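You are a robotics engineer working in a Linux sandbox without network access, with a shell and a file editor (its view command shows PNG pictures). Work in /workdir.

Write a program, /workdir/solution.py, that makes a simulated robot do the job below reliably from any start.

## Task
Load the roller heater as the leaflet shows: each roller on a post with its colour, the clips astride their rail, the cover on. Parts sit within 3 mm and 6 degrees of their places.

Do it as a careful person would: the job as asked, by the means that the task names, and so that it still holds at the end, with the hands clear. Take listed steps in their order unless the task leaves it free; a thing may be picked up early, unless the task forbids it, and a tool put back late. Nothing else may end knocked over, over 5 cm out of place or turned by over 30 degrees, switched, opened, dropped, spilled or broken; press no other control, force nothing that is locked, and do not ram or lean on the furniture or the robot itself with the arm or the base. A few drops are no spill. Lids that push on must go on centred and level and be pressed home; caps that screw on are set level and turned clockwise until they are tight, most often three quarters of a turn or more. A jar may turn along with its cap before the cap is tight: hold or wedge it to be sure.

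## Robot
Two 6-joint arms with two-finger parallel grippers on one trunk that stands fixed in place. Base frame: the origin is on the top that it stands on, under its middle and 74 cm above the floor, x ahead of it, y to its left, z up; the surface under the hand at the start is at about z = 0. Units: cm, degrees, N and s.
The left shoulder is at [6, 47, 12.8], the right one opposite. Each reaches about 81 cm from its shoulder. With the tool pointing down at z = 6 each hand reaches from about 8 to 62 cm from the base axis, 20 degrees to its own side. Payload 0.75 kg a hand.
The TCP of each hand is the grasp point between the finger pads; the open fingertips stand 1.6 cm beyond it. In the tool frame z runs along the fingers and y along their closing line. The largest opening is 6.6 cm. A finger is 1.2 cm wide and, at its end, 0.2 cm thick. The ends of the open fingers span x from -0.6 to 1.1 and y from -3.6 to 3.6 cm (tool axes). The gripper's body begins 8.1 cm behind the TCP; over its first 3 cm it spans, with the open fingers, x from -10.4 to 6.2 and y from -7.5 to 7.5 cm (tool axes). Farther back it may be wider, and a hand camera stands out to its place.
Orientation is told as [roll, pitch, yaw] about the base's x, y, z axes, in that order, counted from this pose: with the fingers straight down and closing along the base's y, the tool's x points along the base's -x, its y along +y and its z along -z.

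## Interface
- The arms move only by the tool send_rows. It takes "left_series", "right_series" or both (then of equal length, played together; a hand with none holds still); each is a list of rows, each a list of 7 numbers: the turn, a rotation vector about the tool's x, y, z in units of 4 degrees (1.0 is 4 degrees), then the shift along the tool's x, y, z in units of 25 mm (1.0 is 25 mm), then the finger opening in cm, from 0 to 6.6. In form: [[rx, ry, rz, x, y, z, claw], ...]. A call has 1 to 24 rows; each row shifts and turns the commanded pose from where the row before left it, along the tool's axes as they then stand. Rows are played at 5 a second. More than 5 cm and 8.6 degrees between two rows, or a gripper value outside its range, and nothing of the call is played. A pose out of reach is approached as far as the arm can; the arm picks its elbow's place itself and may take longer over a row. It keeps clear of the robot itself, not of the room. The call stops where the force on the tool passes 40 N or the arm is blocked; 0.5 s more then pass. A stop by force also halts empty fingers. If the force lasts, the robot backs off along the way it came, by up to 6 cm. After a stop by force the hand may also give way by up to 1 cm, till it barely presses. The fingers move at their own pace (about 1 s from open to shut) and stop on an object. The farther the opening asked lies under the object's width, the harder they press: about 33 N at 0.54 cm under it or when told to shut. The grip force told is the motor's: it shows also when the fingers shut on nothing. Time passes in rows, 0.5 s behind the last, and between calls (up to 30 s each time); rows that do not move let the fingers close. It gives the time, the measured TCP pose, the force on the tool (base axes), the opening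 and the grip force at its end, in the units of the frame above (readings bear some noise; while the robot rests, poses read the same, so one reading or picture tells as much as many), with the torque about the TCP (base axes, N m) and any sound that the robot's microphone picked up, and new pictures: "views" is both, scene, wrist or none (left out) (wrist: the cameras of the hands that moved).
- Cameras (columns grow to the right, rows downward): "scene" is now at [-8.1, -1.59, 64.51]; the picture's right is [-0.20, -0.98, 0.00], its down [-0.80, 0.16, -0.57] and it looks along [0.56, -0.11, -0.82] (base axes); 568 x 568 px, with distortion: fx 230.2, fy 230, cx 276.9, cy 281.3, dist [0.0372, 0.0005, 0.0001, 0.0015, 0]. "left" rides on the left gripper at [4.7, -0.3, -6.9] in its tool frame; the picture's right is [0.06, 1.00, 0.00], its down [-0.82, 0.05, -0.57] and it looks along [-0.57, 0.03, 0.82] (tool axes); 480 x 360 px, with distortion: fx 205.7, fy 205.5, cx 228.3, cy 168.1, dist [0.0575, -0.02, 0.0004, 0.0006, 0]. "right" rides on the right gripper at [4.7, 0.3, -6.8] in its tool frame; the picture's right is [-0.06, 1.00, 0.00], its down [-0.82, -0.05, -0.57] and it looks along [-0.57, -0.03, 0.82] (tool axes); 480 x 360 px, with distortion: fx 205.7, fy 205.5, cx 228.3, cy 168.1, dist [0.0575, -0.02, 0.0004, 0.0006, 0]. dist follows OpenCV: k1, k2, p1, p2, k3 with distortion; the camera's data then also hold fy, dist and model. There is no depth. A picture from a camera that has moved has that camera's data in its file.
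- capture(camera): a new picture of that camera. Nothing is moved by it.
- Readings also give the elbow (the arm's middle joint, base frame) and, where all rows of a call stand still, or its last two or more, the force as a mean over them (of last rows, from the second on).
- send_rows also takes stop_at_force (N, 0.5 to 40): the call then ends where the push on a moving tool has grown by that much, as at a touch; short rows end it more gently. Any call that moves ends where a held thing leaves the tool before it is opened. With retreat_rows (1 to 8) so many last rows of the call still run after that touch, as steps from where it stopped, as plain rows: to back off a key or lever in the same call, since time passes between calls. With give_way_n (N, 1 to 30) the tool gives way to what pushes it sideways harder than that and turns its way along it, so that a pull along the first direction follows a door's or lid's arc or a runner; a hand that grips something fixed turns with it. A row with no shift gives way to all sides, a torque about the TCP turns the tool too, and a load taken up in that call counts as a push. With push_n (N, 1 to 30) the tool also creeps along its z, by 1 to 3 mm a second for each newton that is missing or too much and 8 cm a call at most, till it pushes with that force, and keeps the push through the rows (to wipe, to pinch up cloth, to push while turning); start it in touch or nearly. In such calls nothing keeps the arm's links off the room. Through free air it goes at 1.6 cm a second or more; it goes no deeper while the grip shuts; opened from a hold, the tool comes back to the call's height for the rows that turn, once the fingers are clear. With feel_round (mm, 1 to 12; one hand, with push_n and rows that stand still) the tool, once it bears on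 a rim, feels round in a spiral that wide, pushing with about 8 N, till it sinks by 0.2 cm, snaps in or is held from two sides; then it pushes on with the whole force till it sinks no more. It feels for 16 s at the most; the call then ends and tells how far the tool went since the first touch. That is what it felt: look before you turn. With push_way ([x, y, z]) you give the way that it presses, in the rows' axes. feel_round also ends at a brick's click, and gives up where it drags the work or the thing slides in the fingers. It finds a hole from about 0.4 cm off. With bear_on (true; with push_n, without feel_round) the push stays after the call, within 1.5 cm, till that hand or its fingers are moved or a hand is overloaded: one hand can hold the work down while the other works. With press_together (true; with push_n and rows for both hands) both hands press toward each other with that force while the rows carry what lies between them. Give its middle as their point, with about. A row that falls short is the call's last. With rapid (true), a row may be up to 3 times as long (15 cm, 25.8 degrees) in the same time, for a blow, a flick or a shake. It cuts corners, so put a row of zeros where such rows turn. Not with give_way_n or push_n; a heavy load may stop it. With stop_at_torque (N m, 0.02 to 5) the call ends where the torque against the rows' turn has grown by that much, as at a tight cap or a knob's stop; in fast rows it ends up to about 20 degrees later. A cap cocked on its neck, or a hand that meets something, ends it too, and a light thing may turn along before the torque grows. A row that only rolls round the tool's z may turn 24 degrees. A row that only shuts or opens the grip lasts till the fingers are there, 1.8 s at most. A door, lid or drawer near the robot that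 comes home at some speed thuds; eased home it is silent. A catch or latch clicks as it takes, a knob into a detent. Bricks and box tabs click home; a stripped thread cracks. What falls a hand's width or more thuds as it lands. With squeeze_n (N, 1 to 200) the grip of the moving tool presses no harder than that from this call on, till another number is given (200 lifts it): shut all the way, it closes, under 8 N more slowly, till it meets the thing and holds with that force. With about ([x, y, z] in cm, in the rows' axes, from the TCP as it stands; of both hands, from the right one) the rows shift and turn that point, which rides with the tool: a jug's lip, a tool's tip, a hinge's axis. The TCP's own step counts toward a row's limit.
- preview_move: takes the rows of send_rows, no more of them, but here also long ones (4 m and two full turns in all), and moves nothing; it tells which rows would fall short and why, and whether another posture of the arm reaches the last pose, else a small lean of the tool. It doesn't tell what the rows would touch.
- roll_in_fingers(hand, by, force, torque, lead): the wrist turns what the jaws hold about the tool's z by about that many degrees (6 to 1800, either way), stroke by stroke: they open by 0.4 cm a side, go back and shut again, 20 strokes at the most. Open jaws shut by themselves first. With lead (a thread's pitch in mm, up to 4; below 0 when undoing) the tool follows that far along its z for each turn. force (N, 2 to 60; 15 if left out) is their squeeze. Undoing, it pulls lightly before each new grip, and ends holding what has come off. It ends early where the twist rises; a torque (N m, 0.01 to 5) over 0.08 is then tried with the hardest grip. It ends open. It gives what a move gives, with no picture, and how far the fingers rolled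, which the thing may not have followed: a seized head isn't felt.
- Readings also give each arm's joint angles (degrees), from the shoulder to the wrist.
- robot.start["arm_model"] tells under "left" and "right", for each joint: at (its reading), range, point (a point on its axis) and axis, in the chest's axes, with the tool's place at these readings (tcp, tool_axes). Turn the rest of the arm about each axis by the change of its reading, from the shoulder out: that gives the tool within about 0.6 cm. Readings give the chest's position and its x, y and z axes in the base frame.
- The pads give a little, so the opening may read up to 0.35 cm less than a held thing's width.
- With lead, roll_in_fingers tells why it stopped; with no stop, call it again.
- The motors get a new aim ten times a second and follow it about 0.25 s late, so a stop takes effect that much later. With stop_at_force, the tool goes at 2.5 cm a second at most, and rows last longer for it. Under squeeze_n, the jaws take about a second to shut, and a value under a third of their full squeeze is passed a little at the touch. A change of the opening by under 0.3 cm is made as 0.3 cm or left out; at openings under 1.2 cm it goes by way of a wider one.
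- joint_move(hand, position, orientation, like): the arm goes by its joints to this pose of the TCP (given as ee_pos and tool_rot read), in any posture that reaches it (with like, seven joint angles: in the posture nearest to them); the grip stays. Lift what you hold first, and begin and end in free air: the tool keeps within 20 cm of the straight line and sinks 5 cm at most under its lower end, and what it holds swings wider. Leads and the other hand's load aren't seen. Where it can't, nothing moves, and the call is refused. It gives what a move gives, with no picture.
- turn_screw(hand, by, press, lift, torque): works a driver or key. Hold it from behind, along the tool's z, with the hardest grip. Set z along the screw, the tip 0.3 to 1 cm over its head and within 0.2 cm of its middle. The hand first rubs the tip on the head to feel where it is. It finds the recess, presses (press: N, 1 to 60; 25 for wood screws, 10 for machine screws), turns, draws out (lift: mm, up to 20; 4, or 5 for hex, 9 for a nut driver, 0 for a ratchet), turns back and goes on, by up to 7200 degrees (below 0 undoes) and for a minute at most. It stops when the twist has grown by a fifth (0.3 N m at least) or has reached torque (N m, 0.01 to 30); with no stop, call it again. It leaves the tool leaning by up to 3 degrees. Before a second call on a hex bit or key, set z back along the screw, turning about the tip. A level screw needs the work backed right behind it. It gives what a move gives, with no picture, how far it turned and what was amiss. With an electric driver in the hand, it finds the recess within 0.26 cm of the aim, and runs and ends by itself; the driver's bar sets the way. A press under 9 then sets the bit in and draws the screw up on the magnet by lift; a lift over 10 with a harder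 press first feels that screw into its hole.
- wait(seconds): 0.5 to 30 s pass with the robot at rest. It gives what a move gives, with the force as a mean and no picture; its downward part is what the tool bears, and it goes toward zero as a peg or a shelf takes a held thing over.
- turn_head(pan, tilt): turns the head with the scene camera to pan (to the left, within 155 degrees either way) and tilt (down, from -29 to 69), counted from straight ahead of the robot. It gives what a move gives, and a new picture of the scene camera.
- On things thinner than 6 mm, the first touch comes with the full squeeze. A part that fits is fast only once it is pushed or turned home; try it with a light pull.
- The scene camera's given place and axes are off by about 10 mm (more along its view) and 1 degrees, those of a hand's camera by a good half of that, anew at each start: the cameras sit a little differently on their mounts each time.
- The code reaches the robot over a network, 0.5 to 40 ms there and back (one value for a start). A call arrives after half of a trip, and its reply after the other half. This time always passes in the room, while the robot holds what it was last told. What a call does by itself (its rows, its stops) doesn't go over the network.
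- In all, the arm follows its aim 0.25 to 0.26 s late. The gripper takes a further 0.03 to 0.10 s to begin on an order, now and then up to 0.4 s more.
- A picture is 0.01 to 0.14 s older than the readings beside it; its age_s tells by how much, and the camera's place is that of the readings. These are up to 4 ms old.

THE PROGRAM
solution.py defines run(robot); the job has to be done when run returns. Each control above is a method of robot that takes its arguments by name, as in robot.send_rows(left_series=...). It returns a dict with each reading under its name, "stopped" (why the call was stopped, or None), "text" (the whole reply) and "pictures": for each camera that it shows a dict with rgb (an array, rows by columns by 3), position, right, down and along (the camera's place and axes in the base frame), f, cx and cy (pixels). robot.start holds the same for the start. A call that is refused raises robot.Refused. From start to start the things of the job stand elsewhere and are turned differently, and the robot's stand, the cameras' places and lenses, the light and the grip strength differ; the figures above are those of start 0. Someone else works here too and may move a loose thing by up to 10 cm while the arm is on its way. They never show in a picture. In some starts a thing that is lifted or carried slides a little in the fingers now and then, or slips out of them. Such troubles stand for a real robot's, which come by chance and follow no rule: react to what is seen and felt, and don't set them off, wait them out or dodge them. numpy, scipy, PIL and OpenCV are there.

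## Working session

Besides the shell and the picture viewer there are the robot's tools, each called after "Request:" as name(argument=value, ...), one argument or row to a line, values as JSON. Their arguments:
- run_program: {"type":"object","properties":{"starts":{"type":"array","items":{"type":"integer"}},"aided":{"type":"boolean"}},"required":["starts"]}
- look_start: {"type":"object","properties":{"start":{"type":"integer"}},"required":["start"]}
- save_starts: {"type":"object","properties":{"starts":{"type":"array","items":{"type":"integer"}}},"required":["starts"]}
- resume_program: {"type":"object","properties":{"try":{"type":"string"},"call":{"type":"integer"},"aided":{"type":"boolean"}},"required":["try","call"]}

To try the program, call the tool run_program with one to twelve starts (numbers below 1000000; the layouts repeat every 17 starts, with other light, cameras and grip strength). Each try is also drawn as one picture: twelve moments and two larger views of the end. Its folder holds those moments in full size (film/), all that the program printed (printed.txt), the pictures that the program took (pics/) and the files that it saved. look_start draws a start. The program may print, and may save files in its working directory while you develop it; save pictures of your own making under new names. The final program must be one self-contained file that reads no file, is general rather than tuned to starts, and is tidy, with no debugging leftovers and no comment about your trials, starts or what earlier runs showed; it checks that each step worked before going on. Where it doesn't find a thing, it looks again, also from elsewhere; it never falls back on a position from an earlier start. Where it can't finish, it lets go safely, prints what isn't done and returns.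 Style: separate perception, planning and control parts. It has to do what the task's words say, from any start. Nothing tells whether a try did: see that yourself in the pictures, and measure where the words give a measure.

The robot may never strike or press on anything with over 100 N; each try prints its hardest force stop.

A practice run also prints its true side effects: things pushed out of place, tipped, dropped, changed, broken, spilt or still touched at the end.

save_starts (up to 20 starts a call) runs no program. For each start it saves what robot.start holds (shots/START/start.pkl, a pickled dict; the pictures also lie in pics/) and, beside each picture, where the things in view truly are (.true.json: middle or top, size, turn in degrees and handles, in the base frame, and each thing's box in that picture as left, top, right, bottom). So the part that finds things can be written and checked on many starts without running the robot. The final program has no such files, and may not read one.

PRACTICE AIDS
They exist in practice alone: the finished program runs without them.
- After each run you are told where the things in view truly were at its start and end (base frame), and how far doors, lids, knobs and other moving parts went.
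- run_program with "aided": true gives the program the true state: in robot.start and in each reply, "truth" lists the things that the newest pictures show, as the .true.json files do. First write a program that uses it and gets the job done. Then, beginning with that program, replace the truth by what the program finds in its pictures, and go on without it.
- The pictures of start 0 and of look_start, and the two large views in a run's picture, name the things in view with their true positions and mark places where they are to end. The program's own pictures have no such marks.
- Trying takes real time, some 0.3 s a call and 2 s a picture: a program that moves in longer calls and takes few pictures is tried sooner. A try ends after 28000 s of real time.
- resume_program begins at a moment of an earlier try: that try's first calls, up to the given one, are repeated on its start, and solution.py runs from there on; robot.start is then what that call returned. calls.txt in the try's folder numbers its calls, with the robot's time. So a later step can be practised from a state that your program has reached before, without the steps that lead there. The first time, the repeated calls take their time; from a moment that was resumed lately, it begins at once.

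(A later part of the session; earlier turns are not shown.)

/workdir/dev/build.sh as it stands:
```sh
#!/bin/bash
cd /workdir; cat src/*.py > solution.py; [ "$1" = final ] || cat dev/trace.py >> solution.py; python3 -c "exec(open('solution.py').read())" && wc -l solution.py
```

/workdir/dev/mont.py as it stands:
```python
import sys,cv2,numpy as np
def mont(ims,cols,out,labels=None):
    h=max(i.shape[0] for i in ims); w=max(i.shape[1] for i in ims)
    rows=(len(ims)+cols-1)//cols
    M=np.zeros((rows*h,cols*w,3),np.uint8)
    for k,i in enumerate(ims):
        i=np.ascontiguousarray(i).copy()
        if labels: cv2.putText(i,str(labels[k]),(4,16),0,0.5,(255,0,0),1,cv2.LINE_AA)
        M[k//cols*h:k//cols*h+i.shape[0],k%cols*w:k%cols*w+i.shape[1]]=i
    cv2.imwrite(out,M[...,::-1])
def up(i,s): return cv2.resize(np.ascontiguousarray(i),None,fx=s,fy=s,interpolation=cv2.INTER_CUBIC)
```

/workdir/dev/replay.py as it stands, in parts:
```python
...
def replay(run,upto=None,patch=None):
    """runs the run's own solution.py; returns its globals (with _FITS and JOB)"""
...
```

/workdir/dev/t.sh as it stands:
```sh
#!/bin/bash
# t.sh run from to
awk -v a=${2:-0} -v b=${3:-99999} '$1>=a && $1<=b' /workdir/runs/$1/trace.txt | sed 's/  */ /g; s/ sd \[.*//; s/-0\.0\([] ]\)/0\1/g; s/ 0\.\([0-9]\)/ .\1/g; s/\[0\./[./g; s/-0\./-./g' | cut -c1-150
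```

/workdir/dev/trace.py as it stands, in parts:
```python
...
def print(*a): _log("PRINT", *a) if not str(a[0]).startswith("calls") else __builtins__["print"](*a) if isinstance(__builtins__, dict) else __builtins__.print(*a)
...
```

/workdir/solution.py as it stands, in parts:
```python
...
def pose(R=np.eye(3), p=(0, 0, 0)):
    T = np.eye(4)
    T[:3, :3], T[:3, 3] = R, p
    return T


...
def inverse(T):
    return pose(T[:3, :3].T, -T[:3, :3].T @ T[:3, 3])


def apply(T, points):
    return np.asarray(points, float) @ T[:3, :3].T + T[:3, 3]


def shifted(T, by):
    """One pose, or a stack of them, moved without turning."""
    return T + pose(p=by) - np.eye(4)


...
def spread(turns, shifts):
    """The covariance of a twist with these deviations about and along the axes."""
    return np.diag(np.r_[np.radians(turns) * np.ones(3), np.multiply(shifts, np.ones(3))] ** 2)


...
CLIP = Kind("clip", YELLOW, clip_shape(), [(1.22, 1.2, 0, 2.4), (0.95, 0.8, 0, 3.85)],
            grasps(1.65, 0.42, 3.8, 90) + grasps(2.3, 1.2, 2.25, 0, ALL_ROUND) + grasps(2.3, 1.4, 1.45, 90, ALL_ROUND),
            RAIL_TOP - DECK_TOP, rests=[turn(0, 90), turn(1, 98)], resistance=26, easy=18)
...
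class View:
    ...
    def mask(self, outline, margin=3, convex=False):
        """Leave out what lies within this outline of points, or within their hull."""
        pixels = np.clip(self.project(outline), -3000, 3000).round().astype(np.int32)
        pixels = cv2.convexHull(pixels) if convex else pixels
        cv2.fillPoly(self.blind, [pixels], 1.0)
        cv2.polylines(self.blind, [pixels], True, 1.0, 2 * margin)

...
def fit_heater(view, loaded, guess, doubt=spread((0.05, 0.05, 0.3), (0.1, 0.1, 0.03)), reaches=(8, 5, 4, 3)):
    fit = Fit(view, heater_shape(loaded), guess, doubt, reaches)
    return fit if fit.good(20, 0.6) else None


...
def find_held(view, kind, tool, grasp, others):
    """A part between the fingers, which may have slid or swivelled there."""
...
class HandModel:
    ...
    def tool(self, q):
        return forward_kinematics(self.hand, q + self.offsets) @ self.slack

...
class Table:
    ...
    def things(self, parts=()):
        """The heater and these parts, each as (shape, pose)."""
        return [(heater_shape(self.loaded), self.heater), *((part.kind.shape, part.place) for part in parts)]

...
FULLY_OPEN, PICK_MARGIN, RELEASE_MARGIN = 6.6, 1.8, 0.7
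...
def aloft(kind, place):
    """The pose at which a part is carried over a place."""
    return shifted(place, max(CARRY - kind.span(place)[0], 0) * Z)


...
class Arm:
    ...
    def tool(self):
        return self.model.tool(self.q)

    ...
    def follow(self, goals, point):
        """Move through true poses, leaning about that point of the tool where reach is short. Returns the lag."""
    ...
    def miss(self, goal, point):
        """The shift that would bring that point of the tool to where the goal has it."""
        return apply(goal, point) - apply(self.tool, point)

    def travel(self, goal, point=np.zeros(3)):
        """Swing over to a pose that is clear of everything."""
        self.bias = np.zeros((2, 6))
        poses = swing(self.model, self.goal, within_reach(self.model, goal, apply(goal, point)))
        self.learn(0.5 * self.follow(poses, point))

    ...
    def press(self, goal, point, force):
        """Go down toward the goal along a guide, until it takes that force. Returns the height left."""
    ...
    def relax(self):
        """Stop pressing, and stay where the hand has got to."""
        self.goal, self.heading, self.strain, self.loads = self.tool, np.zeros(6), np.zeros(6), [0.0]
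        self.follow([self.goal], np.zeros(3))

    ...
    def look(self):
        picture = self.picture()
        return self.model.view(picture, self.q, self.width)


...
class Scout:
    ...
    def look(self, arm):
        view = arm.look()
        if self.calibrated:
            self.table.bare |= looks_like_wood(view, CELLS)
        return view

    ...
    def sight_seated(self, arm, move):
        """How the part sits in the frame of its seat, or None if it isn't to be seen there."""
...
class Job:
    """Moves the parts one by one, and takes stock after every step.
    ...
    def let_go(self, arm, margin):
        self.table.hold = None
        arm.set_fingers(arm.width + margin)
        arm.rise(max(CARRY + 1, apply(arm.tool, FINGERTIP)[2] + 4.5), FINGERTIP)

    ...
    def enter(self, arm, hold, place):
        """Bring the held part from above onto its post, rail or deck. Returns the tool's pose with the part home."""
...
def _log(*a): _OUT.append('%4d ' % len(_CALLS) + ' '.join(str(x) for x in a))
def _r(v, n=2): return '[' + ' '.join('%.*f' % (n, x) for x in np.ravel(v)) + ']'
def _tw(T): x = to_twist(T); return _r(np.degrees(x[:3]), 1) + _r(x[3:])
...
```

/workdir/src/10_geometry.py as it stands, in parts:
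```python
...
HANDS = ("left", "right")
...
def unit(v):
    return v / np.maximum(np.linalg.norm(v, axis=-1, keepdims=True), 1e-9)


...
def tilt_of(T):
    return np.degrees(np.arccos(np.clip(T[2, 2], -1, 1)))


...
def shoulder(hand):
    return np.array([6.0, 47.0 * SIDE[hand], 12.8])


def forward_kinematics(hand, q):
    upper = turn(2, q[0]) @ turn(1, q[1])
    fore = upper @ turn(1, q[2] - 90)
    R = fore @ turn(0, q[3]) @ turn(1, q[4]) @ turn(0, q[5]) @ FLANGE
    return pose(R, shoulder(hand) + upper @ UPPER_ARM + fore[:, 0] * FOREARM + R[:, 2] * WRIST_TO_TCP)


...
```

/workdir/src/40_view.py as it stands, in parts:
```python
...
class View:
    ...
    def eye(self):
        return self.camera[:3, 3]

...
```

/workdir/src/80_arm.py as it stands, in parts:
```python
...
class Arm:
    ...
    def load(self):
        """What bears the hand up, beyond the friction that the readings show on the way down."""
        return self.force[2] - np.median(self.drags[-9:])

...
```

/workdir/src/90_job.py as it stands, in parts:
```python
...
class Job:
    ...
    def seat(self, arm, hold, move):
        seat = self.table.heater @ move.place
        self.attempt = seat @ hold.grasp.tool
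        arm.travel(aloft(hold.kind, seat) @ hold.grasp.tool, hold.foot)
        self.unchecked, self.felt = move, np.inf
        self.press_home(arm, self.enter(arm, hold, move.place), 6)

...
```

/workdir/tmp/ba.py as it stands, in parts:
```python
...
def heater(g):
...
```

View /workdir/tmp/a.png

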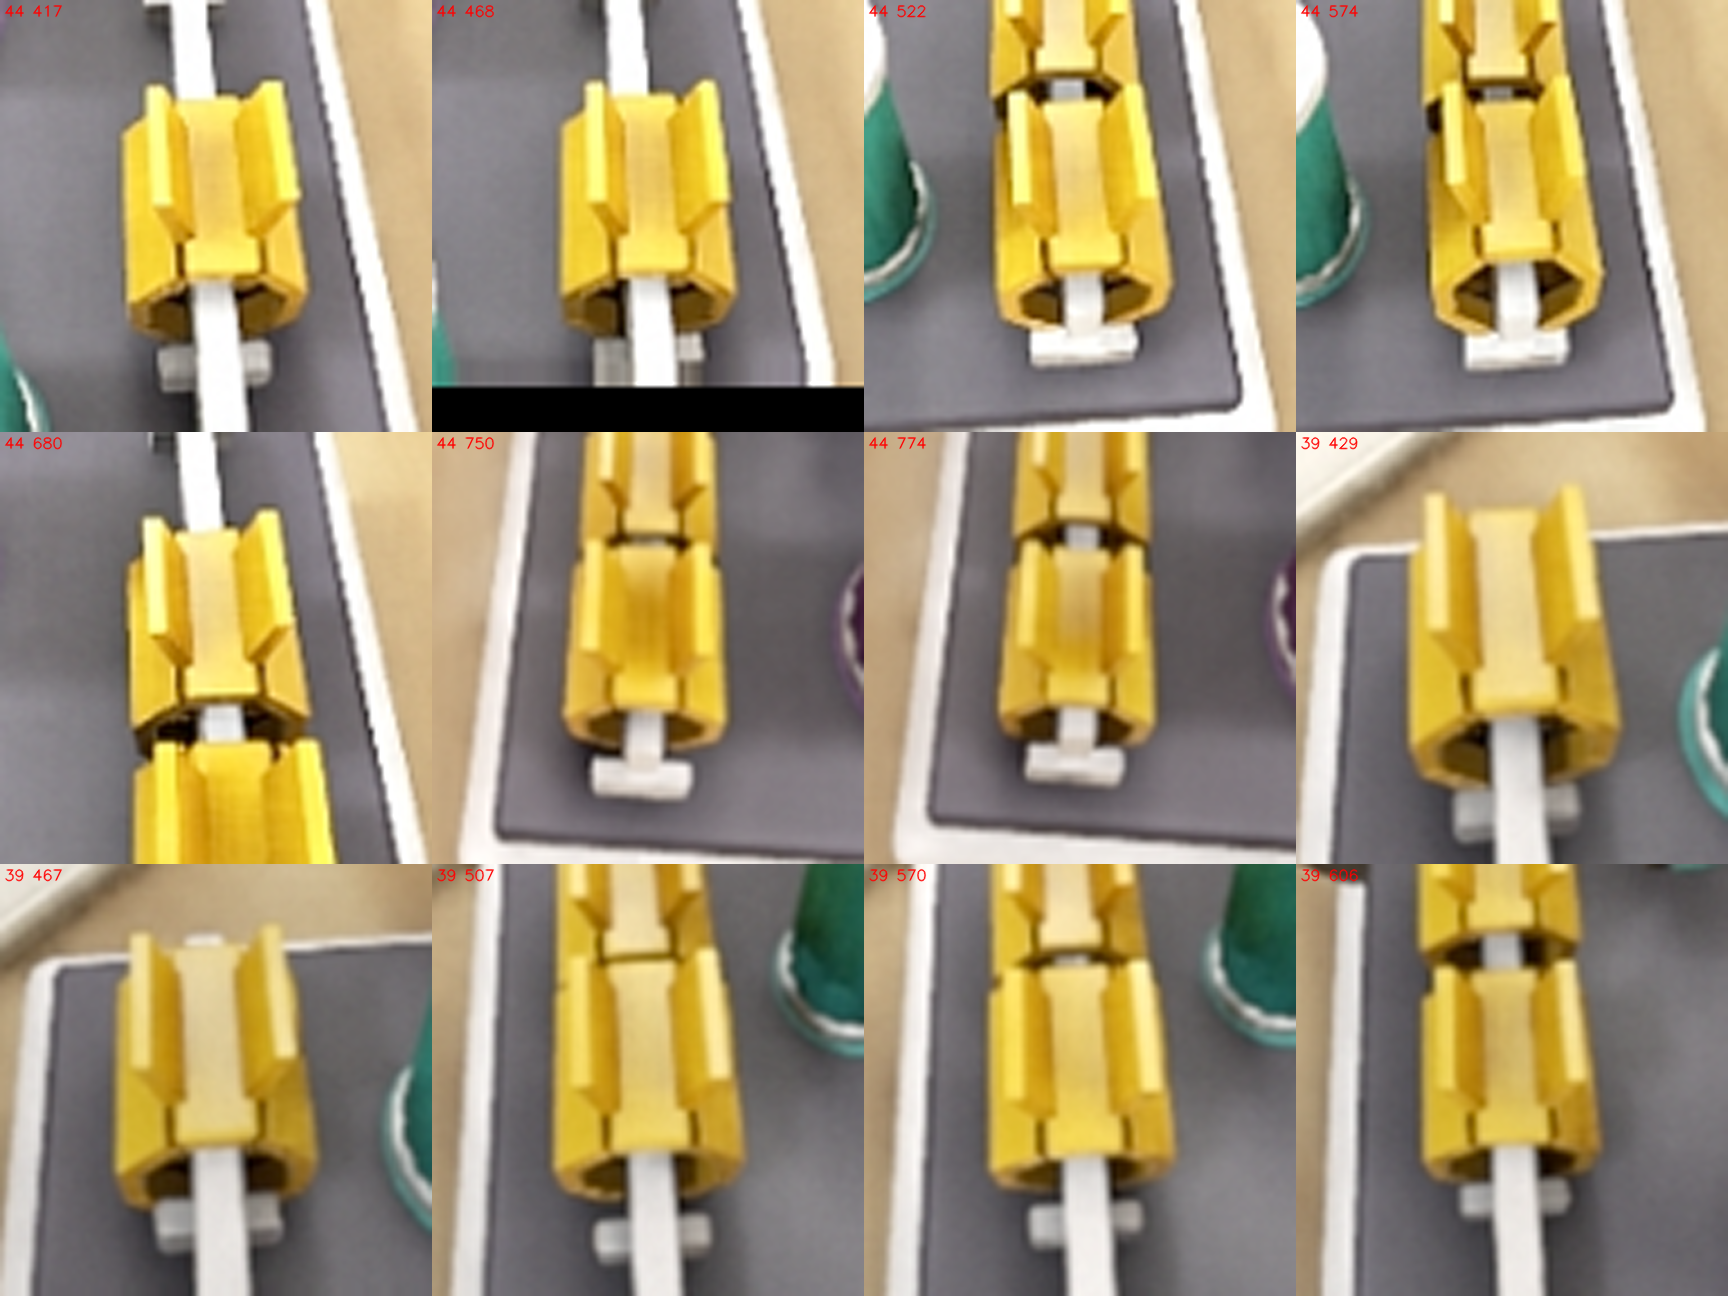

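```bash
cd /workdir && dev/t.sh 018_start48 421 467 | cut -c1-130; dev/t.sh 018_start42 470 498 | cut -c1-130 | tail -24
```

```text
 421 go r [22.86 -22.93 13.57] miss [.2 -.2 -.4] [.17 .07 -.07] b0.0 st F [0 1 -8] w 1.6
 421 PLAN ('right', 'clip', 'held', 'grasp', 0, 'pitch 8', 'slot', 11, '[10.4 -1.5 5.0]', 'tilt 0', 'cost 3.2')
 421 SEAT
 422 go r [42.53 -4.43 13.14] miss [.4 -.2 .1] [.01 .06 .36] b0.0 st F [-18 -20 -10] w 1.6
 423 held clip 73/91 s0.86 at [42.52 -4.42 13.31] yaw -1.1 tilt .7 d [.1 .5 .5][-.03 .01 .13]
 423 fit heater 134/139 s0.00 at [32.12 -2.56 .18] yaw -1.5 tilt .2 d [.2 .0 .1][-.06 .02 .18]
 424 go r [42.57 -4.58 10.51] miss [.7 -.4 .1] [-.09 .22 .41] b0.0 st F [20 20 6] w 1.6
 425 go r [42.38 -4.40 9.64] miss [.0 .2 -.1] [.10 .04 .02] b-.6 st F [19 20 4] w 1.6
 426 go r [42.39 -4.31 8.90] miss [.0 -.1 0] [.09 -.05 .04] b0 st F [3 4 6] w 1.6
 427 go r [42.36 -4.30 8.26] miss [0 -.3 0] [.12 -.05 .21] b-.1 st F [8 8 5] w 1.6
 428 held clip 68/92 s0.82 at [42.36 -4.33 8.23] yaw -.8 tilt 1.1 d [-.6 .7 .7][-.02 -.00 -.01]
 428 fit heater 71/82 s0.00 at [32.11 -2.62 .11] yaw -1.5 tilt .1 d [.0 .1 .1][-.01 -.06 .11]
 429 go r [42.58 -4.43 7.92] miss [.2 .1 .2] [-.10 .04 -.03] b-.2 st F [19 20 4] w 1.6
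 430 go r [42.54 -4.41 7.65] miss [-.1 .2 .0] [-.06 .03 -.10] b-.4 st F [18 18 4] w 1.6
 431 go r [42.50 -4.45 7.05] miss [-.1 .3 .1] [-.02 .07 -.11] b-.1 st F [5 4 12] w 1.6
 432 go r [42.49 -4.45 7.06] miss [-.1 .1 .1] [-.02 .06 -.41] b-.1 st [0 .4 -.4 .1 .3] F [-16 -18 2] w 1.6
 433 go r [42.51 -4.43 6.93] miss [-.1 .2 -.1] [-.03 .04 -.53] b-.1 st [.0 .6 -.2 .1 0] F [4 2 15] w 1.6
 434 go r [42.49 -4.34 6.71] miss [-.2 .2 0] [-.02 -.05 -.13] b-.1 st [.0 .9 .2 .1 -.3] F [5 5 16] w 1.6
 435 go r [42.49 -4.29 6.49] miss [-.4 .2 0] [-.02 -.10 -.10] b-.1 st [.0 1.0 .1 .0 0] F [6 7 18] w 1.6
 435 pressed to 26 N, left .10 miss [-.02 -.10] load 12
 436 go r [42.44 -4.30 6.40] miss [-.3 .2 0] [.03 -.09 -.25] b-.1 st [.0 1.2 0 -.1 .4] F [-1 -2 12] w 1.6
 437 go r [42.46 -4.28 6.29] miss [-.2 .2 0] [.01 -.11 -.25] b-.1 st [0 1.5 .0 -.2 .5] F [7 8 18] w 1.6
 438 go r [42.46 -4.31 6.06] miss [-.2 .2 0] [.01 -.07 -.12] b-.1 st [-.1 1.5 .3 -.2 .4] F [6 6 19] w 1.6
 439 go r [42.45 -4.33 5.81] miss [-.2 -.1 -.1] [.02 -.06 -.10] b-.1 st [-.1 1.6 .3 -.2 .6] F [8 9 21] w 1.6
 440 go r [42.45 -4.33 5.80] miss [-.3 .0 -.1] [.02 -.05 -.34] b-.1 st [0 1.6 .5 -.4 .5] F [4 5 22] w 1.6
 441 go r [42.46 -4.36 5.79] miss [-.3 .2 0] [.01 -.03 -.34] b-.1 st [0 1.8 .7 -.5 .3] F [10 12 26] w 1.6
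 442 go r [42.46 -4.36 5.78] miss [-.3 .2 0] [.01 -.03 -.33] b-.1 st [0 2.2 .6 -.5 .4] F [-3 -5 19] w 1.6
 443 go r [42.47 -4.36 5.78] miss [-.2 .1 0] [.01 -.03 -.33] b-.1 st [0 2.5 .6 -.5 .5] F [-12 -12 15] w 1.6
 444 go r [42.48 -4.36 5.77] miss [-.2 .1 -.1] [-.00 -.03 -.33] b-.1 st [.0 2.7 .9 -.5 .4] F [11 12 30] w 1.6
 444 pressed to 26 N, left .33 miss [-.00 -.03] load 25
 444 pressed to 26 N, left 1.48 miss [-.00 -.03] load 25
 445 go r [42.44 -4.21 9.93] miss [.1 0 0] [.01 .00 -.02] b-.2 st F [-2 -2 -4] w 1.6
 446 fingers 2.3 -> 2.3
 447 go r [42.38 -4.27 14.41] miss [-.1 .0 -.1] [.11 .03 .09] b-.1 st F [-16 -18 -8] w 2.3
 447 CHECK_SEATED
 448 fit heater 141/168 s0.00 at [32.12 -2.62 .15] yaw -1.7 tilt .2 d [.0 .2 -.2][.01 -.00 .15]
 448 fit clip 119/131 s0.93 at [42.48 -4.35 5.79] yaw -1.6 tilt .9 d [.8 -.6 .0][-.00 .08 .66]
 448 SITS 11 [.8 -.6 .0][-.00 .08 .66]
 449 go r [42.48 -4.37 12.22] miss [.3 -.2 0] [-.01 -.02 .34] b0.3 st F [4 5 5] w 2.3
 450 go r [42.43 -4.42 10.72] miss [.2 -.2 .1] [.04 .03 .26] b-.2 st F [18 20 3] w 2.3
 451 go r [42.45 -4.39 10.12] miss [.0 -.1 .2] [.01 .01 -.10] b-.3 st F [17 20 2] w 2.3
 452 go r [42.55 -4.36 9.56] miss [-.3 .2 -.4] [-.08 -.03 -.09] b-.3 st F [12 15 4] w 2.3
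 453 fingers .0 -> 1.62
 454 go r [42.59 -4.38 5.72] miss [-.3 .3 0] [-.12 -.01 -.37] b-.1 st F [3 0 11] w 1.62
 455 go r [42.60 -4.38 5.71] miss [-.4 .4 0] [-.13 -.01 -.36] b-.1 st [.0 .3 .1 .0 0] F [10 8 18] w 1.62
 456 go r [42.54 -4.37 5.72] miss [-.3 .2 .0] [-.08 -.02 -.35] b-.1 st [.1 .7 .0 .0 .2] F [-11 -13 5] w 1.62
 457 go r [42.53 -4.37 5.71] miss [-.3 .1 .0] [-.07 -.02 -.36] b-.1 st [.1 .9 .2 0 .1] F [7 6 17] w 1.62
 458 go r [42.52 -4.38 5.70] miss [-.3 .2 .0] [-.06 -.01 -.34] b-.1 st [.1 1.1 .4 -.1 0] F [8 5 21] w 1.62
 459 go r [42.56 -4.40 5.57] miss [-.3 .3 .1] [-.09 .01 -.22] b-.1 st [.1 1.3 .4 -.1 .0] F [2 0 13] w 1.62
 460 go r [42.53 -4.41 5.26] miss [.4 -.1 .1] [-.06 .02 .09] b-.1 st [.1 1.6 .3 -.1 .3] F [-10 -14 5] w 1.62
 460 pressed to 26 N, left -.09 miss [-.06 .02] load 0
 461 go r [42.54 -4.39 5.20] miss [-.4 .5 -.1] [-.07 -.00 -.64] b-.3 st [.1 1.1 1.0 0 -.2] F [16 15 12] w 1.62
 462 go r [42.52 -4.40 5.06] miss [-.1 .2 -.1] [-.06 .01 -.23] b-.1 st [.0 1.8 .9 .0 -.1] F [-11 -14 11] w 1.61
 463 go r [42.54 -4.37 5.03] miss [-.3 .3 0] [-.08 -.02 -.40] b-.1 st [.0 1.9 1.0 0 0] F [12 12 30] w 1.61
 463 pressed to 26 N, left .83 miss [-.08 -.02] load 24
 464 go r [42.46 -4.28 9.31] miss [.1 -.1 0] [.06 .11 -.02] b-.2 st F [-10 -10 -2] w 1.61
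 465 fingers 2.31 -> 2.31
 466 go r [42.54 -4.29 14.74] miss [-.1 .1 -.1] [-.00 .07 -.24] b-.1 st F [-17 -20 -9] w 2.31
 466 CHECK_SEATED
 467 fit heater 153/172 s0.00 at [32.06 -2.70 .20] yaw -2.1 tilt .1 d [.0 .1 -.6][-.04 -.07 .20]
 467 fit clip 111/121 s0.90 at [42.41 -4.57 5.29] yaw -1.4 tilt .5 d [.1 .3 .7][-.00 .00 .12]
 467 SITS 11 [.1 .3 .7][-.00 .00 .12]
 467 PLAN ('right', 'clip', '[23.7 -39.5 2.4]', 'grasp', 1, 'pitch 8', 'slot', 10, '[10.4 -4.5 5.0]', 'tilt 0', 'cost 2.7')
 467 PICK
 483 go r [41.04 -6.73 6.77] miss [-.6 .2 .3] [-.01 .05 -.25] b-.2 st F [5 4 14] w 1.6
 484 go r [41.03 -6.73 6.75] miss [0 .4 -.3] [-.01 .05 -.33] b-.2 st [.1 .6 -.5 -.2 .4] F [-12 -14 2] w 1.6
 485 go r [41.06 -6.72 6.75] miss [-.2 .0 .0] [-.04 .04 -.39] b-.2 st [.0 .9 -.4 .1 .3] F [0 -2 14] w 1.6
 486 go r [41.06 -6.66 6.60] miss [-.3 -.1 .5] [-.04 -.02 -.21] b-.2 st [.1 1.1 -.1 -.1 .0] F [1 -1 14] w 1.6
 487 go r [41.05 -6.66 6.57] miss [.0 .3 -.1] [-.02 -.02 -.21] b-.2 st [.2 1.1 .1 -.3 .0] F [4 2 17] w 1.6
 488 go r [41.01 -6.67 6.44] miss [-.2 .2 -.4] [.01 -.01 -.08] b-.2 st [.0 1.2 .3 -.1 .0] F [4 4 16] w 1.6
 488 pressed to 26 N, left .08 miss [.01 -.01] load 13
 489 go r [41.00 -6.64 6.22] miss [-.3 .0 .5] [.03 -.04 -.13] b-.2 st [.0 1.4 .2 -.1 .2] F [4 3 16] w 1.6
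 490 go r [41.01 -6.69 5.82] miss [-.1 .1 -.2] [.01 .01 .05] b-.2 st [.0 1.5 .2 -.2 .4] F [-2 -2 13] w 1.6
 491 go r [41.00 -6.69 5.58] miss [-.1 0 .1] [.02 .01 -.11] b-.2 st [.0 1.6 .1 -.3 .6] F [5 5 18] w 1.6
 492 go r [41.01 -6.71 5.45] miss [-.1 .1 .2] [.01 .03 -.04] b-.2 st [.1 1.6 .2 -.4 .4] F [4 5 17] w 1.6
 492 pressed to 26 N, left .04 miss [.01 .03] load 14
 493 go r [41.01 -6.73 5.13] miss [0 .1 0] [.01 .05 -.03] b-.2 st [.1 1.7 .1 -.4 .6] F [5 4 19] w 1.6
 494 go r [41.04 -6.72 5.08] miss [-.2 .2 .1] [-.01 .04 -.30] b-.2 st [.0 1.8 .1 -.3 .6] F [7 8 24] w 1.6
 494 pressed to 21 N, left .82 miss [-.01 .04] load 22
 495 go r [40.96 -6.53 9.17] miss [-.2 0 -.1] [.01 .00 -.01] b-.2 st F [7 8 2] w 1.6
 496 fingers 2.3 -> 2.27
 497 go r [41.02 -6.57 14.18] miss [.0 -.1 .4] [-.01 -.00 .32] b-.2 st F [-0 -2 -6] w 2.3
 497 CHECK_SEATED
 498 fit heater 171/200 s0.00 at [30.02 -3.83 .07] yaw 8.7 tilt .1 d [.0 .1 -.1][-.04 -.01 .07]
 498 fit clip 82/87 s0.80 at [41.02 -6.78 5.34] yaw 10.2 tilt .8 d [.6 -.6 1.5][.02 -.07 .30]
 498 SITS 10 [.6 -.6 1.5][.02 -.07 .30]
 498 PLAN ('right', 'clip', '[27.0 -35.4 2.4]', 'grasp', 2, 'pitch 16', 'slot', 12, '[10.4 1.5 5.0]', 'tilt 0', 'cost 2.2')
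 498 PICK
```

```bash
cd /workdir && python3 dev/mkresume.py 018_start48 421 && cat > tmp/x1.py <<'E'
class _Done(BaseException): pass
def _exp(self, arm, hold, move):
    t=self.table; seat=t.heater@move.place
    arm.travel(aloft(hold.kind, seat) @ hold.grasp.tool, hold.foot)
    home=self.enter(arm,hold,move.place); along=(t.heater@move.place)[:3,1]; foot=hold.foot
    def peek(label):
        view=arm.look(); fit=find_held(view,CLIP,arm.tool,hold.grasp,t.things())
        if not fit: return _log('PEEK',label,'no clip')
        view.mask(apply(fit.pose, CLIP.shape.points), convex=True)
        h=fit_heater(view,t.loaded,t.heater,spread((1,1,1),.2))
        _log('PEEK',label,'clip in seat',h and _tw(inverse(h.pose@move.place)@fit.pose),'heater',h and _tw(inverse(t.heater)@h.pose),'in hand',_tw(inverse(arm.tool@hold.place)@fit.pose),'tool in home',_r((inverse(t.heater@move.place)[:3,:3])@-arm.miss(home,foot)))
    def servo(y,z,n):
        for _ in range(n):
            lag=arm.follow([shifted(home,y*along+z*Z)],foot); arm.strain=arm.strain+lag
    peek('entered'); arm.relax(); z=-arm.miss(home,foot)[2]; peek('relaxed')
    servo(.4,z,5); peek('+.4'); servo(-.4,z,6); peek('-.4'); servo(.3,z,6); peek('+.3')
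    arm.relax(); peek('relaxed')
    servo(.3,z+.5,6); peek('lifted'); arm.relax(); peek('relaxed')
    arm.press(shifted(home,.3*along+.2*Z),foot,20); peek('pressed')
    for y in np.arange(.25,-.5,-.05):
        z=-arm.miss(home,foot)[2]
        if z<.3: break
        servo(y,z-.03,1)
    peek('swept'); arm.relax(); peek('relaxed'); self.let_go(arm,RELEASE_MARGIN); self.scout.sight_seated(arm,move)
    raise _Done
Job.seat=_exp; Job.wind_up=lambda s: None
_run2=_run
def _run(p):
    try: _run2(p)
    except _Done: pass
E
cat tmp/x1.py >> solution.py
```

```text
2008 solution.py
resume at call 421 loaded [0, 1, 2, 3, 4, 5, 6, 7, 8, 9]
```

Request:
resume_program(
  try="018_start48",
  call=421,
)

```text
start 48: the program ran to its end; ended at 554 s after 77 calls; force stops 0; side effects: none; picture: runs/019_start48/film.png
truly, at the start (base frame, cm): roller heater middle [32.8, -2.8, 4.8], turned -2.0 degrees; large roller middle [46.3, 33.7, 3.7], turned 19.0 degrees; large roller middle [40.1, 23.0, 3.7], turned 22.0 degrees; large roller middle [38.6, 11.7, 3.1], turned -163.0 degrees; large roller middle [26.3, 36.5, 3.7], turned -90.0 degrees; medium roller middle [46.4, 25.7, 3.7], turned 15.0 degrees; medium roller middle [35.8, 37.0, 3.7], turned -90.0 degrees; medium roller middle [33.0, 11.8, 3.1], turned -91.0 degrees; small roller middle [46.4, 18.0, 3.7], turned -173.0 degrees; small roller middle [39.8, 30.0, 3.7], turned -90.0 degrees; small roller middle [32.7, 21.2, 3.7], turned -90.0 degrees; roller clip middle [23.6, -22.9, 2.5], turned 165.0 degrees; roller clip middle [32.7, -21.6, 2.5], turned -151.0 degrees; roller clip middle [26.8, -35.5, 2.5], turned -90.0 degrees; roller clip middle [24.3, -39.8, 2.5], turned 144.0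 degrees; clear roller cover middle [43.4, -32.5, 5.7], turned -90.0 degrees
truly, at the end (base frame, cm): roller heater middle [32.9, -2.9, 4.8], turned -2.0 degrees; large roller middle [32.8, 0.6, 8.1], turned -4.0 degrees; large roller middle [37.7, 0.4, 8.1], turned 51.0 degrees; large roller middle [22.8, 1.0, 8.1], turned 74.0 degrees; large roller middle [27.8, 0.8, 8.1], turned -162.0 degrees; medium roller middle [29.7, -6.5, 8.1], turned 11.0 degrees; medium roller middle [22.1, -6.2, 8.1], turned -163.0 degrees; medium roller middle [25.9, -6.4, 8.1], turned -54.0 degrees; small roller middle [36.3, -6.8, 8.1], turned -156.0 degrees; small roller middle [33.2, -6.7, 8.1], turned -82.0 degrees; small roller middle [39.4, -6.9, 8.1], turned 170.0 degrees; roller clip middle [43.1, -4.9, 7.5], turned 177.0 degrees; roller clip middle [32.7, -21.6, 2.5], turned -151.0 degrees; roller clip middle [26.8, -35.5, 2.5], turned -90.0 degrees; roller clip middle [24.3, -39.8, 2.5], turned 144.0 degrees; clear roller cover middle [43.4, -32.5, 5.7], turned -90.0 degrees
calls 77 |
```

```bash
cd /workdir && sed 's/  */ /g; s/-0\.0\([] ]\)/0\1/g; s/ 0\.\([0-9]\)/ .\1/g; s/\[0\./[./g; s/-0\./-./g' runs/019_start48/trace.txt | awk '$1>=13' | grep -v -E " held clip| fit heater" | sed 's/miss \[[^]]*\] //; s/ w 1.6.*//; s/ b[-.0-9]* st//' | cut -c1-200
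```

```text
 13 go r [42.46 -4.24 6.45] [.00 -.12 -.09] [-.1 1.5 .2 0 .4] F [-11 -12 6]
 13 pressed to 26 N, left .09 load 1
 14 PEEK entered clip in seat [.1 -.2 .2][-.02 .12 1.35] heater [-.2 .3 .3][-.03 -.07 .12] in hand [-.1 .0 .5][.00 .00 -.03] tool in home [-.02 .12 1.39]
 15 go r [42.45 -4.05 10.59] [.00 .00 -.02] F [0 1 -4]
 16 PEEK relaxed clip in seat [.1 -.1 .3][-.03 .12 1.35] heater [-.2 .3 .3][-.02 -.07 .14] in hand [-.1 .2 .6][-.00 .01 -.03] tool in home [-.01 .12 1.41]
 17 go r [42.48 -4.25 6.46] [-.00 .28 .00] F [-17 -22 -4]
 18 go r [42.53 -4.22 6.47] [-.05 .25 .00] [.1 .3 -.3 .0 -.1] F [-20 -25 -4]
 19 go r [42.54 -4.17 6.48] [-.06 .20 -.01] [.3 0 .1 .1 -.7] F [16 16 3]
 20 go r [42.66 -3.78 6.47] [-.18 -.18 -.01] [.3 .2 -.2 .3 -.6] F [-19 -24 -5]
 21 go r [42.61 -3.78 6.48] [-.13 -.19 -.01] [.3 .2 -.2 .3 -.2] F [-14 -19 -6]
 22 PEEK +.4 clip in seat [.3 -.8 -1.0][-.03 .14 1.34] heater [-.2 .4 1.4][.10 .19 .18] in hand [-.1 -.4 .3][.02 .01 -.04] tool in home [.12 .59 1.42]
 23 go r [42.40 -4.38 6.49] [.06 -.38 -.02] [.3 0 .1 .3 -.1] F [21 24 -1]
 24 go r [42.26 -4.89 6.48] [.19 .12 -.01] [.1 0 .1 .3 .3] F [15 17 -4]
 25 go r [42.37 -4.87 6.48] [.09 .10 -.02] [.0 .2 -.2 .2 .2] F [-19 -20 -3]
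 26 go r [42.37 -4.84 6.49] [.09 .07 -.02] [.1 -.1 .3 .2 -.5] F [16 18 2]
 27 go r [42.37 -4.86 6.48] [.09 .09 -.01] [.1 .2 -.2 .0 -.2] F [-18 -19 -3]
 28 go r [42.41 -4.76 6.49] [.05 -.00 -.02] [.1 .3 -.3 .1 -.3] F [-22 -24 -2]
 29 PEEK -.4 clip in seat None heater None in hand [.3 -.1 0][.00 -.00 .00] tool in home [-.04 -.37 1.44]
 30 go r [42.60 -4.49 6.49] [-.12 .43 -.03] [.0 .1 .1 .2 -.7] F [-19 -25 -1]
 31 go r [42.72 -4.03 6.47] [-.24 -.04 -.00] [.3 .3 -.2 .3 -.9] F [-12 -19 2]
 32 go r [42.69 -3.98 6.47] [-.21 -.09 -.01] [.3 0 .3 .4 -1.0] F [20 18 2]
 33 go r [42.66 -3.98 6.45] [-.18 -.09 .01] [.4 .0 .2 .4 -.6] F [8 5 -4]
 34 go r [42.61 -4.09 6.46] [-.14 .02 .01] [.4 .2 0 .5 -.1] F [-8 -14 -7]
 35 go r [42.61 -4.08 6.46] [-.13 .01 .00] [.5 0 .3 .5 -.2] F [24 22 1]
 36 PEEK +.3 clip in seat [.3 -.9 -.2][-.06 .18 1.33] heater [-.2 .4 .6][.15 -.02 .19] in hand [-.3 -.2 .5][.01 -.01 -.02] tool in home [.13 .29 1.41]
 37 go r [42.61 -3.92 10.59] [-.04 .02 .00] F [15 16 7]
 38 PEEK relaxed clip in seat None heater None in hand [-.3 .2 1.0][-.01 -.01 -.03] tool in home [.17 .27 1.41]
 39 go r [42.58 -4.21 6.46] [-.10 .15 .50] F [-15 -16 -10]
 40 go r [42.47 -4.22 6.82] [.00 .15 .14] [.1 -.3 -.2 .1 .2] F [2 -1 -14]
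 41 go r [42.57 -4.18 6.47] [-.10 .11 .50] [.1 -.7 .1 .2 -.3] F [25 24 -4]
 42 go r [42.51 -4.23 6.68] [-.04 .16 .28] [.1 -.8 -.3 .4 .2] F [6 5 -15]
 43 go r [42.32 -4.12 7.29] [.15 .05 -.33] [.2 -.9 -.5 .5 .3] F [-1 -4 -16]
 44 go r [42.61 -4.00 6.66] [-.13 -.07 .30] [.2 -.9 0 .4 -.5] F [25 26 -4]
 45 PEEK lifted clip in seat [.5 -.8 -.4][-.05 .18 1.54] heater [-.2 .4 .9][.14 .01 .19] in hand [.0 -.3 .5][.01 -.00 -.01] tool in home [.12 .37 1.61]
 46 go r [42.61 -3.84 10.78] [-.03 .02 .01] F [12 12 2]
 47 PEEK relaxed clip in seat None heater None in hand [-.1 .0 .7][.00 -.01 -.01] tool in home [.16 .35 1.60]
 48 go r [42.66 -4.02 6.48] [-.19 -.05 -.53] F [11 11 15]
 49 go r [42.60 -4.00 6.43] [-.12 -.06 -.30] [.1 .4 .1 .0 .1] F [-9 -11 0]
 50 go r [42.62 -3.99 6.16] [-.15 -.08 -.43] [.1 .7 .0 0 .3] F [6 6 14]
 51 go r [42.59 -3.98 6.15] [-.11 -.09 -.34] [.1 1.0 .2 .1 .4] F [6 4 12]
 52 go r [42.60 -4.04 5.99] [-.13 -.02 -.18] [.1 1.3 .2 0 .5] F [0 -2 10]
 53 go r [42.59 -4.06 5.90] [-.11 -.01 -.46] [.1 1.4 .4 -.1 .6] F [13 12 24]
 54 go r [42.59 -4.07 5.91] [-.12 .00 -.35] [.1 1.8 .4 -.1 .6] F [-9 -12 10]
 55 go r [42.60 -4.07 5.88] [-.12 .01 -.48] [.2 1.9 .8 -.1 .3] F [13 11 28]
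 55 pressed to 20 N, left .63 load 23
 56 PEEK pressed clip in seat [1.3 -1.5 .1][-.04 .11 .75] heater [-.5 .8 .4][.11 .06 .27] in hand [.3 -.2 .6][.01 .00 .02] tool in home [.14 .29 .82]
 57 go r [42.61 -4.10 5.87] [-.13 -.02 -.03] [.2 2.5 .6 -.2 .6] F [-8 -12 12]
 58 go r [42.59 -4.10 5.87] [-.12 -.06 -.03] [.2 2.7 .2 -.1 1.1] F [-6 -8 11]
 59 go r [42.56 -4.19 5.87] [-.09 -.03 -.03] [.2 2.4 .8 .0 .8] F [23 24 11]
 60 go r [42.57 -4.22 5.84] [-.10 -.05 .00] [.1 2.7 .3 .2 1.4] F [-5 -7 10]
 61 go r [42.52 -4.26 5.86] [-.06 -.06 -.05] [.2 2.6 .5 .2 1.4] F [24 25 11]
 62 go r [42.51 -4.30 5.86] [-.04 -.07 -.03] [.2 2.5 .6 .2 1.4] F [24 26 10]
 63 go r [42.45 -4.48 5.86] [.02 .06 -.03] [.2 2.5 .6 .2 1.5] F [18 18 7]
 64 go r [42.39 -4.57 5.82] [.08 .11 .00] [.2 2.8 .3 .2 1.7] F [-4 -6 4]
 65 go r [42.39 -4.57 5.83] [.07 .05 -.04] [.2 2.6 .6 .1 1.2] F [20 22 13]
 66 go r [42.39 -4.58 5.83] [.07 .01 -.03] [.2 2.5 .8 .1 .8] F [16 17 9]
 67 go r [42.39 -4.59 5.82] [.07 -.03 -.02] [.2 2.6 .6 .0 .9] F [6 6 10] w 1.58
 68 go r [42.42 -4.56 5.82] [.04 -.11 -.03] [.2 2.7 .5 0 1.0] F [13 14 14] w 1.58
 69 go r [42.42 -4.56 5.81] [.03 -.16 -.03] [.1 2.8 .5 0 1.1] F [20 23 13] w 1.58
 70 go r [42.39 -4.67 5.79] [.06 -.10 -.01] [.0 2.8 .5 0 1.3] F [20 23 9] w 1.58
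 71 go r [42.37 -4.78 5.78] [.09 -.04 -.01] [-.1 2.9 .4 .0 1.4] F [22 25 10] w 1.58
 72 PEEK swept clip in seat [4.6 -2.1 .5][-.07 .12 .56] heater [-.2 .6 -.4][.07 -.16 .26] in hand [4.6 -1.6 -.1][.13 .35 -.05] tool in home [-.10 -.45 .72]
 73 go r [42.36 -4.60 9.91] [-.01 .01 -.01] F [-1 0 -6] w 1.58
 74 PEEK relaxed clip in seat [4.7 -2.0 .8][-.04 .11 .56] heater [-.2 .6 -.4][.06 -.17 .28] in hand [4.6 -1.4 .1][.12 .35 -.05] tool in home [-.07 -.47 .73]
 75 fingers 2.2800000000000002 -> 2.28
 76 go r [42.31 -4.69 14.55] [.07 .04 -.05] F [-17 -19 -7] w 2.28
 77 fit clip 95/123 s0.94 at [42.56 -4.53 5.75] yaw -4.3 tilt 5.7 d [5.0 -2.8 -2.1][.04 .01 .67] sd [.02 .02 .08]
 77 SITS 11 [5.0 -2.8 -2.1][.04 .01 .67]
 77 END t 554.2 cpu 1
```

```bash
cd /workdir && cat > tmp/j1.py <<'E'
import sys; sys.path.insert(0,'dev')
import replay,pickle,numpy as np
for r in sys.argv[1:]:
    run='018_start'+r; R=[]; state={'press':None}
    def patch(G):
        G['_wrap'](G['Arm'],'press',lambda *a,**k: state.update(press=None),before=lambda s,goal,point,f: state.update(press=(goal,point)))
        def after(rep,s,*a,**k):
            J=G['JOB']; h=J.table.hold
            R.append(dict(k=len(G['_CALLS']),hand=s.hand,q=s.q,cmd=G['inverse_kinematics'](s.hand,s.command),F=s.force,M=np.array(rep[s.hand+'_ft_torque']),tool=s.tool,goal=s.goal,
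              press=state['press'],kind=h and h.kind.name,foot=h and h.foot,heater=J.table.heater,place=J.unchecked and J.unchecked.place,strain=s.strain,heading=s.heading,bias=s.bias,offs=s.model.offsets))
        G['_wrap'](G['Arm'],'play',after)
    replay.replay(run,None,patch); pickle.dump(R,open(f'tmp/j_{r}.pkl','wb')); print(r,len(R))
E
(python3 tmp/j1.py 39 42 47 & python3 tmp/j1.py 44 48; wait)
cat > tmp/j2.py <<'E'
import sys; sys.path.insert(0,'dev')
from load import *
def jac(h,q):
    T=forward_kinematics(h,q); J=[]
    for e in np.eye(6):
        T2=forward_kinematics(h,q+e*.01); J.append(np.r_[(T2[:3,3]-T[:3,3])/100,Rotation.from_matrix(T2[:3,:3]@T[:3,:3].T).as_rotvec()]/np.radians(.01))
    return np.array(J)
if __name__=='__main__':
  for r in (39,42,44,47,48):
    R=pickle.load(open(f'tmp/j_{r}.pkl','rb'))
    for h in HANDS:
        S=[x for x in R if x['hand']==h]
        tau=np.array([jac(h,x['q'])@np.r_[x['F'],x['M']] for x in S]); d=np.radians([x['cmd']-x['q'] for x in S])
        dt,dd=np.diff(tau,axis=0),np.diff(d,axis=0); ok=np.abs(np.diff([x['q'] for x in S],axis=0)).max(1)<2
        print(r,h,'K',np.array([-(dt[ok,i]@dd[ok,i])/(dd[ok,i]@dd[ok,i]) for i in range(6)]).round(0),'corr',np.array([np.corrcoef(dt[ok,i],dd[ok,i])[0,1] for i in range(6)]).round(2))
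E
python3 tmp/j2.py
```

```text
44 797
48 764
39 684
42 667
47 653
39 left K [ 45.  53. 196.  11. -73.   1.] corr [-0.2  -0.38 -0.54 -0.21  0.23 -0.09]
39 right K [  86.  172.  395.   11. -149.    0.] corr [-0.29 -0.6  -0.7  -0.17  0.35 -0.02]
42 left K [  42.   79.  282.   22. -124.    2.] corr [-0.13 -0.42 -0.64 -0.32  0.34 -0.21]
42 right K [ 83.  94. 268.  18. -56.   2.] corr [-0.22 -0.5  -0.62 -0.24  0.16 -0.19]
44 left K [ 20. 104. 310.  23. -86.   3.] corr [-0.08 -0.5  -0.67 -0.33  0.25 -0.28]
44 right K [ 68. 159. 267.  34.  14.   5.] corr [-0.29 -0.61 -0.53 -0.42 -0.04 -0.38]
47 left K [ 18.  48. 226.  17. -82.   2.] corr [-0.07 -0.3  -0.53 -0.31  0.25 -0.15]
47 right K [ 37. 145. 297.   9. -63.   1.] corr [-0.17 -0.56 -0.63 -0.17  0.17 -0.08]
48 left K [ 75.  52. 249.  20. -90.   3.] corr [-0.18 -0.38 -0.54 -0.38  0.21 -0.3 ]
48 right K [  89.  121.  348.   26. -101.    3.] corr [-0.26 -0.53 -0.66 -0.39  0.22 -0.21]
```

```bash
cd /workdir && python3 -c "
import json
for t in json.load(open('shots/14/pics/000_scene.true.json'))['things']:
    if 'roller clip' in t['name'] or 'heater' in t['name']: print(t)
" | head -3; cat > tmp/j3.py <<'E'
import sys; sys.path.insert(0,'dev')
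from load import *
for r in (39,42,44,47,48):
    R=pickle.load(open(f'tmp/j_{r}.pkl','rb')); last=-9; line=''
    for x in R:
        if x['press'] and x['kind']=='clip' and x['place'] is not None:
            goal,pt=x['press']; seat=x['heater']@x['place']; e=seat[:3,:3].T@(apply(x['tool'],pt)-apply(goal,pt)); z=apply(x['tool'],pt)[2]-5.1
            if x['k']>last+1:
                rad=unit((seat[:3,3]-shoulder(x['hand']))[:2])@seat[:2,1]
                print(line); line='%d %d p%.0f rad%.1f:'%(r,x['k'],180-tilt_of(x['tool']),rad); zl=9
            if abs(z-zl)>.1: line+=' %.1f/%+.0f'%(z,e[1]*100); zl=z
            last=x['k']
    print(line)
E
python3 tmp/j3.py | grep -E ": (1\.[6-9]|2\.)"
```

```text
{'name': 'roller heater', 'centre': [32.8, -2.8, 4.8], 'size': [27.0, 15.0, 9.6], 'yaw': -2.0, 'tilt': 0, 'foot_top_z': [0.0, 9.6], 'box': [254, 286, 315, 377]}
{'name': 'roller clip', 'centre': [23.6, -22.9, 2.5], 'size': [2.5, 2.4, 3.8], 'yaw': 165.0, 'tilt': 0, 'foot_top_z': [0.6, 4.4], 'box': [355, 345, 367, 359]}
{'name': 'roller clip', 'centre': [32.7, -21.6, 2.5], 'size': [2.5, 2.4, 3.8], 'yaw': -151.0, 'tilt': 0, 'foot_top_z': [0.6, 4.4], 'box': [341, 315, 354, 330]}
39 407 p15 rad0.9: 1.9/-9 1.7/+7 1.6/+8 1.4/+7 1.0/+1 0.9/-2 0.5/-7
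39 491 p8 rad0.9: 1.9/+4 1.3/+10 1.0/+13 0.7/+11
39 593 p1 rad0.9: 1.7/-6 1.6/+3 1.0/+6 0.6/+3 0.4/+2 -0.1/+2
39 629 p15 rad0.9: 2.1/+1 1.9/+5 1.7/+8 1.5/+10 1.3/-5 0.8/-9 0.5/-8 0.3/-8 0.0/-11 -0.1/-8
42 442 p7 rad0.7: 1.9/+1 1.7/+6 1.5/+6 1.4/+9 1.1/+4 0.7/-2 0.4/-4 0.2/-2 -0.1/-4
42 483 p9 rad0.6: 1.7/-5 1.5/+1 1.3/+1 1.1/+4 0.7/-1 0.5/-1 0.3/-3 0.0/-4
42 630 p24 rad0.7: 1.8/-2 1.6/+8 1.2/+8 0.8/+3 0.5/-0 -0.1/-5
44 406 p16 rad0.9: 2.3/+6 1.9/+2 1.2/+8 0.9/-4 0.5/-8 0.4/-3
44 653 p16 rad0.9: 1.8/+5 1.6/+8 1.5/+10 1.2/+6 1.0/+6 0.7/+7 -0.0/-14
44 733 p8 rad0.7: 1.8/-7 1.6/-3 1.2/+7 1.1/+10 1.0/+9 0.6/+9
47 434 p24 rad1.0: 1.8/+2 1.5/+12 1.1/+13 0.7/+8 0.5/+4 -0.0/-17
47 495 p15 rad1.0: 1.6/-3 1.5/-1 1.1/+4 0.6/+5 0.0/-2
47 535 p7 rad1.0: 1.7/+3 1.5/+11 1.3/+11 1.0/+13 0.6/+2 0.5/+1 0.0/+2 -0.1/+4
47 624 p8 rad1.0: 2.1/+19 1.7/+7 1.6/+7 1.4/+8 1.1/+8 0.7/+4 0.3/-2 -0.1/-1
48 431 p9 rad0.8: 2.0/-6 1.8/-4 1.6/+5 1.4/+10 1.2/+11 1.0/+7 0.7/+6
48 490 p8 rad0.8: 2.0/+5 1.6/+8 1.4/+10 1.3/+5 1.0/+7 0.9/+3 0.8/-13
48 564 p13 rad0.8: 1.9/-6 1.7/+7 1.5/+9 1.4/+2 0.6/-6
48 704 p15 rad0.8: 2.0/-6 1.8/-1 1.6/+5 1.4/+11 1.0/+9 0.9/+4 0.7/+0
```

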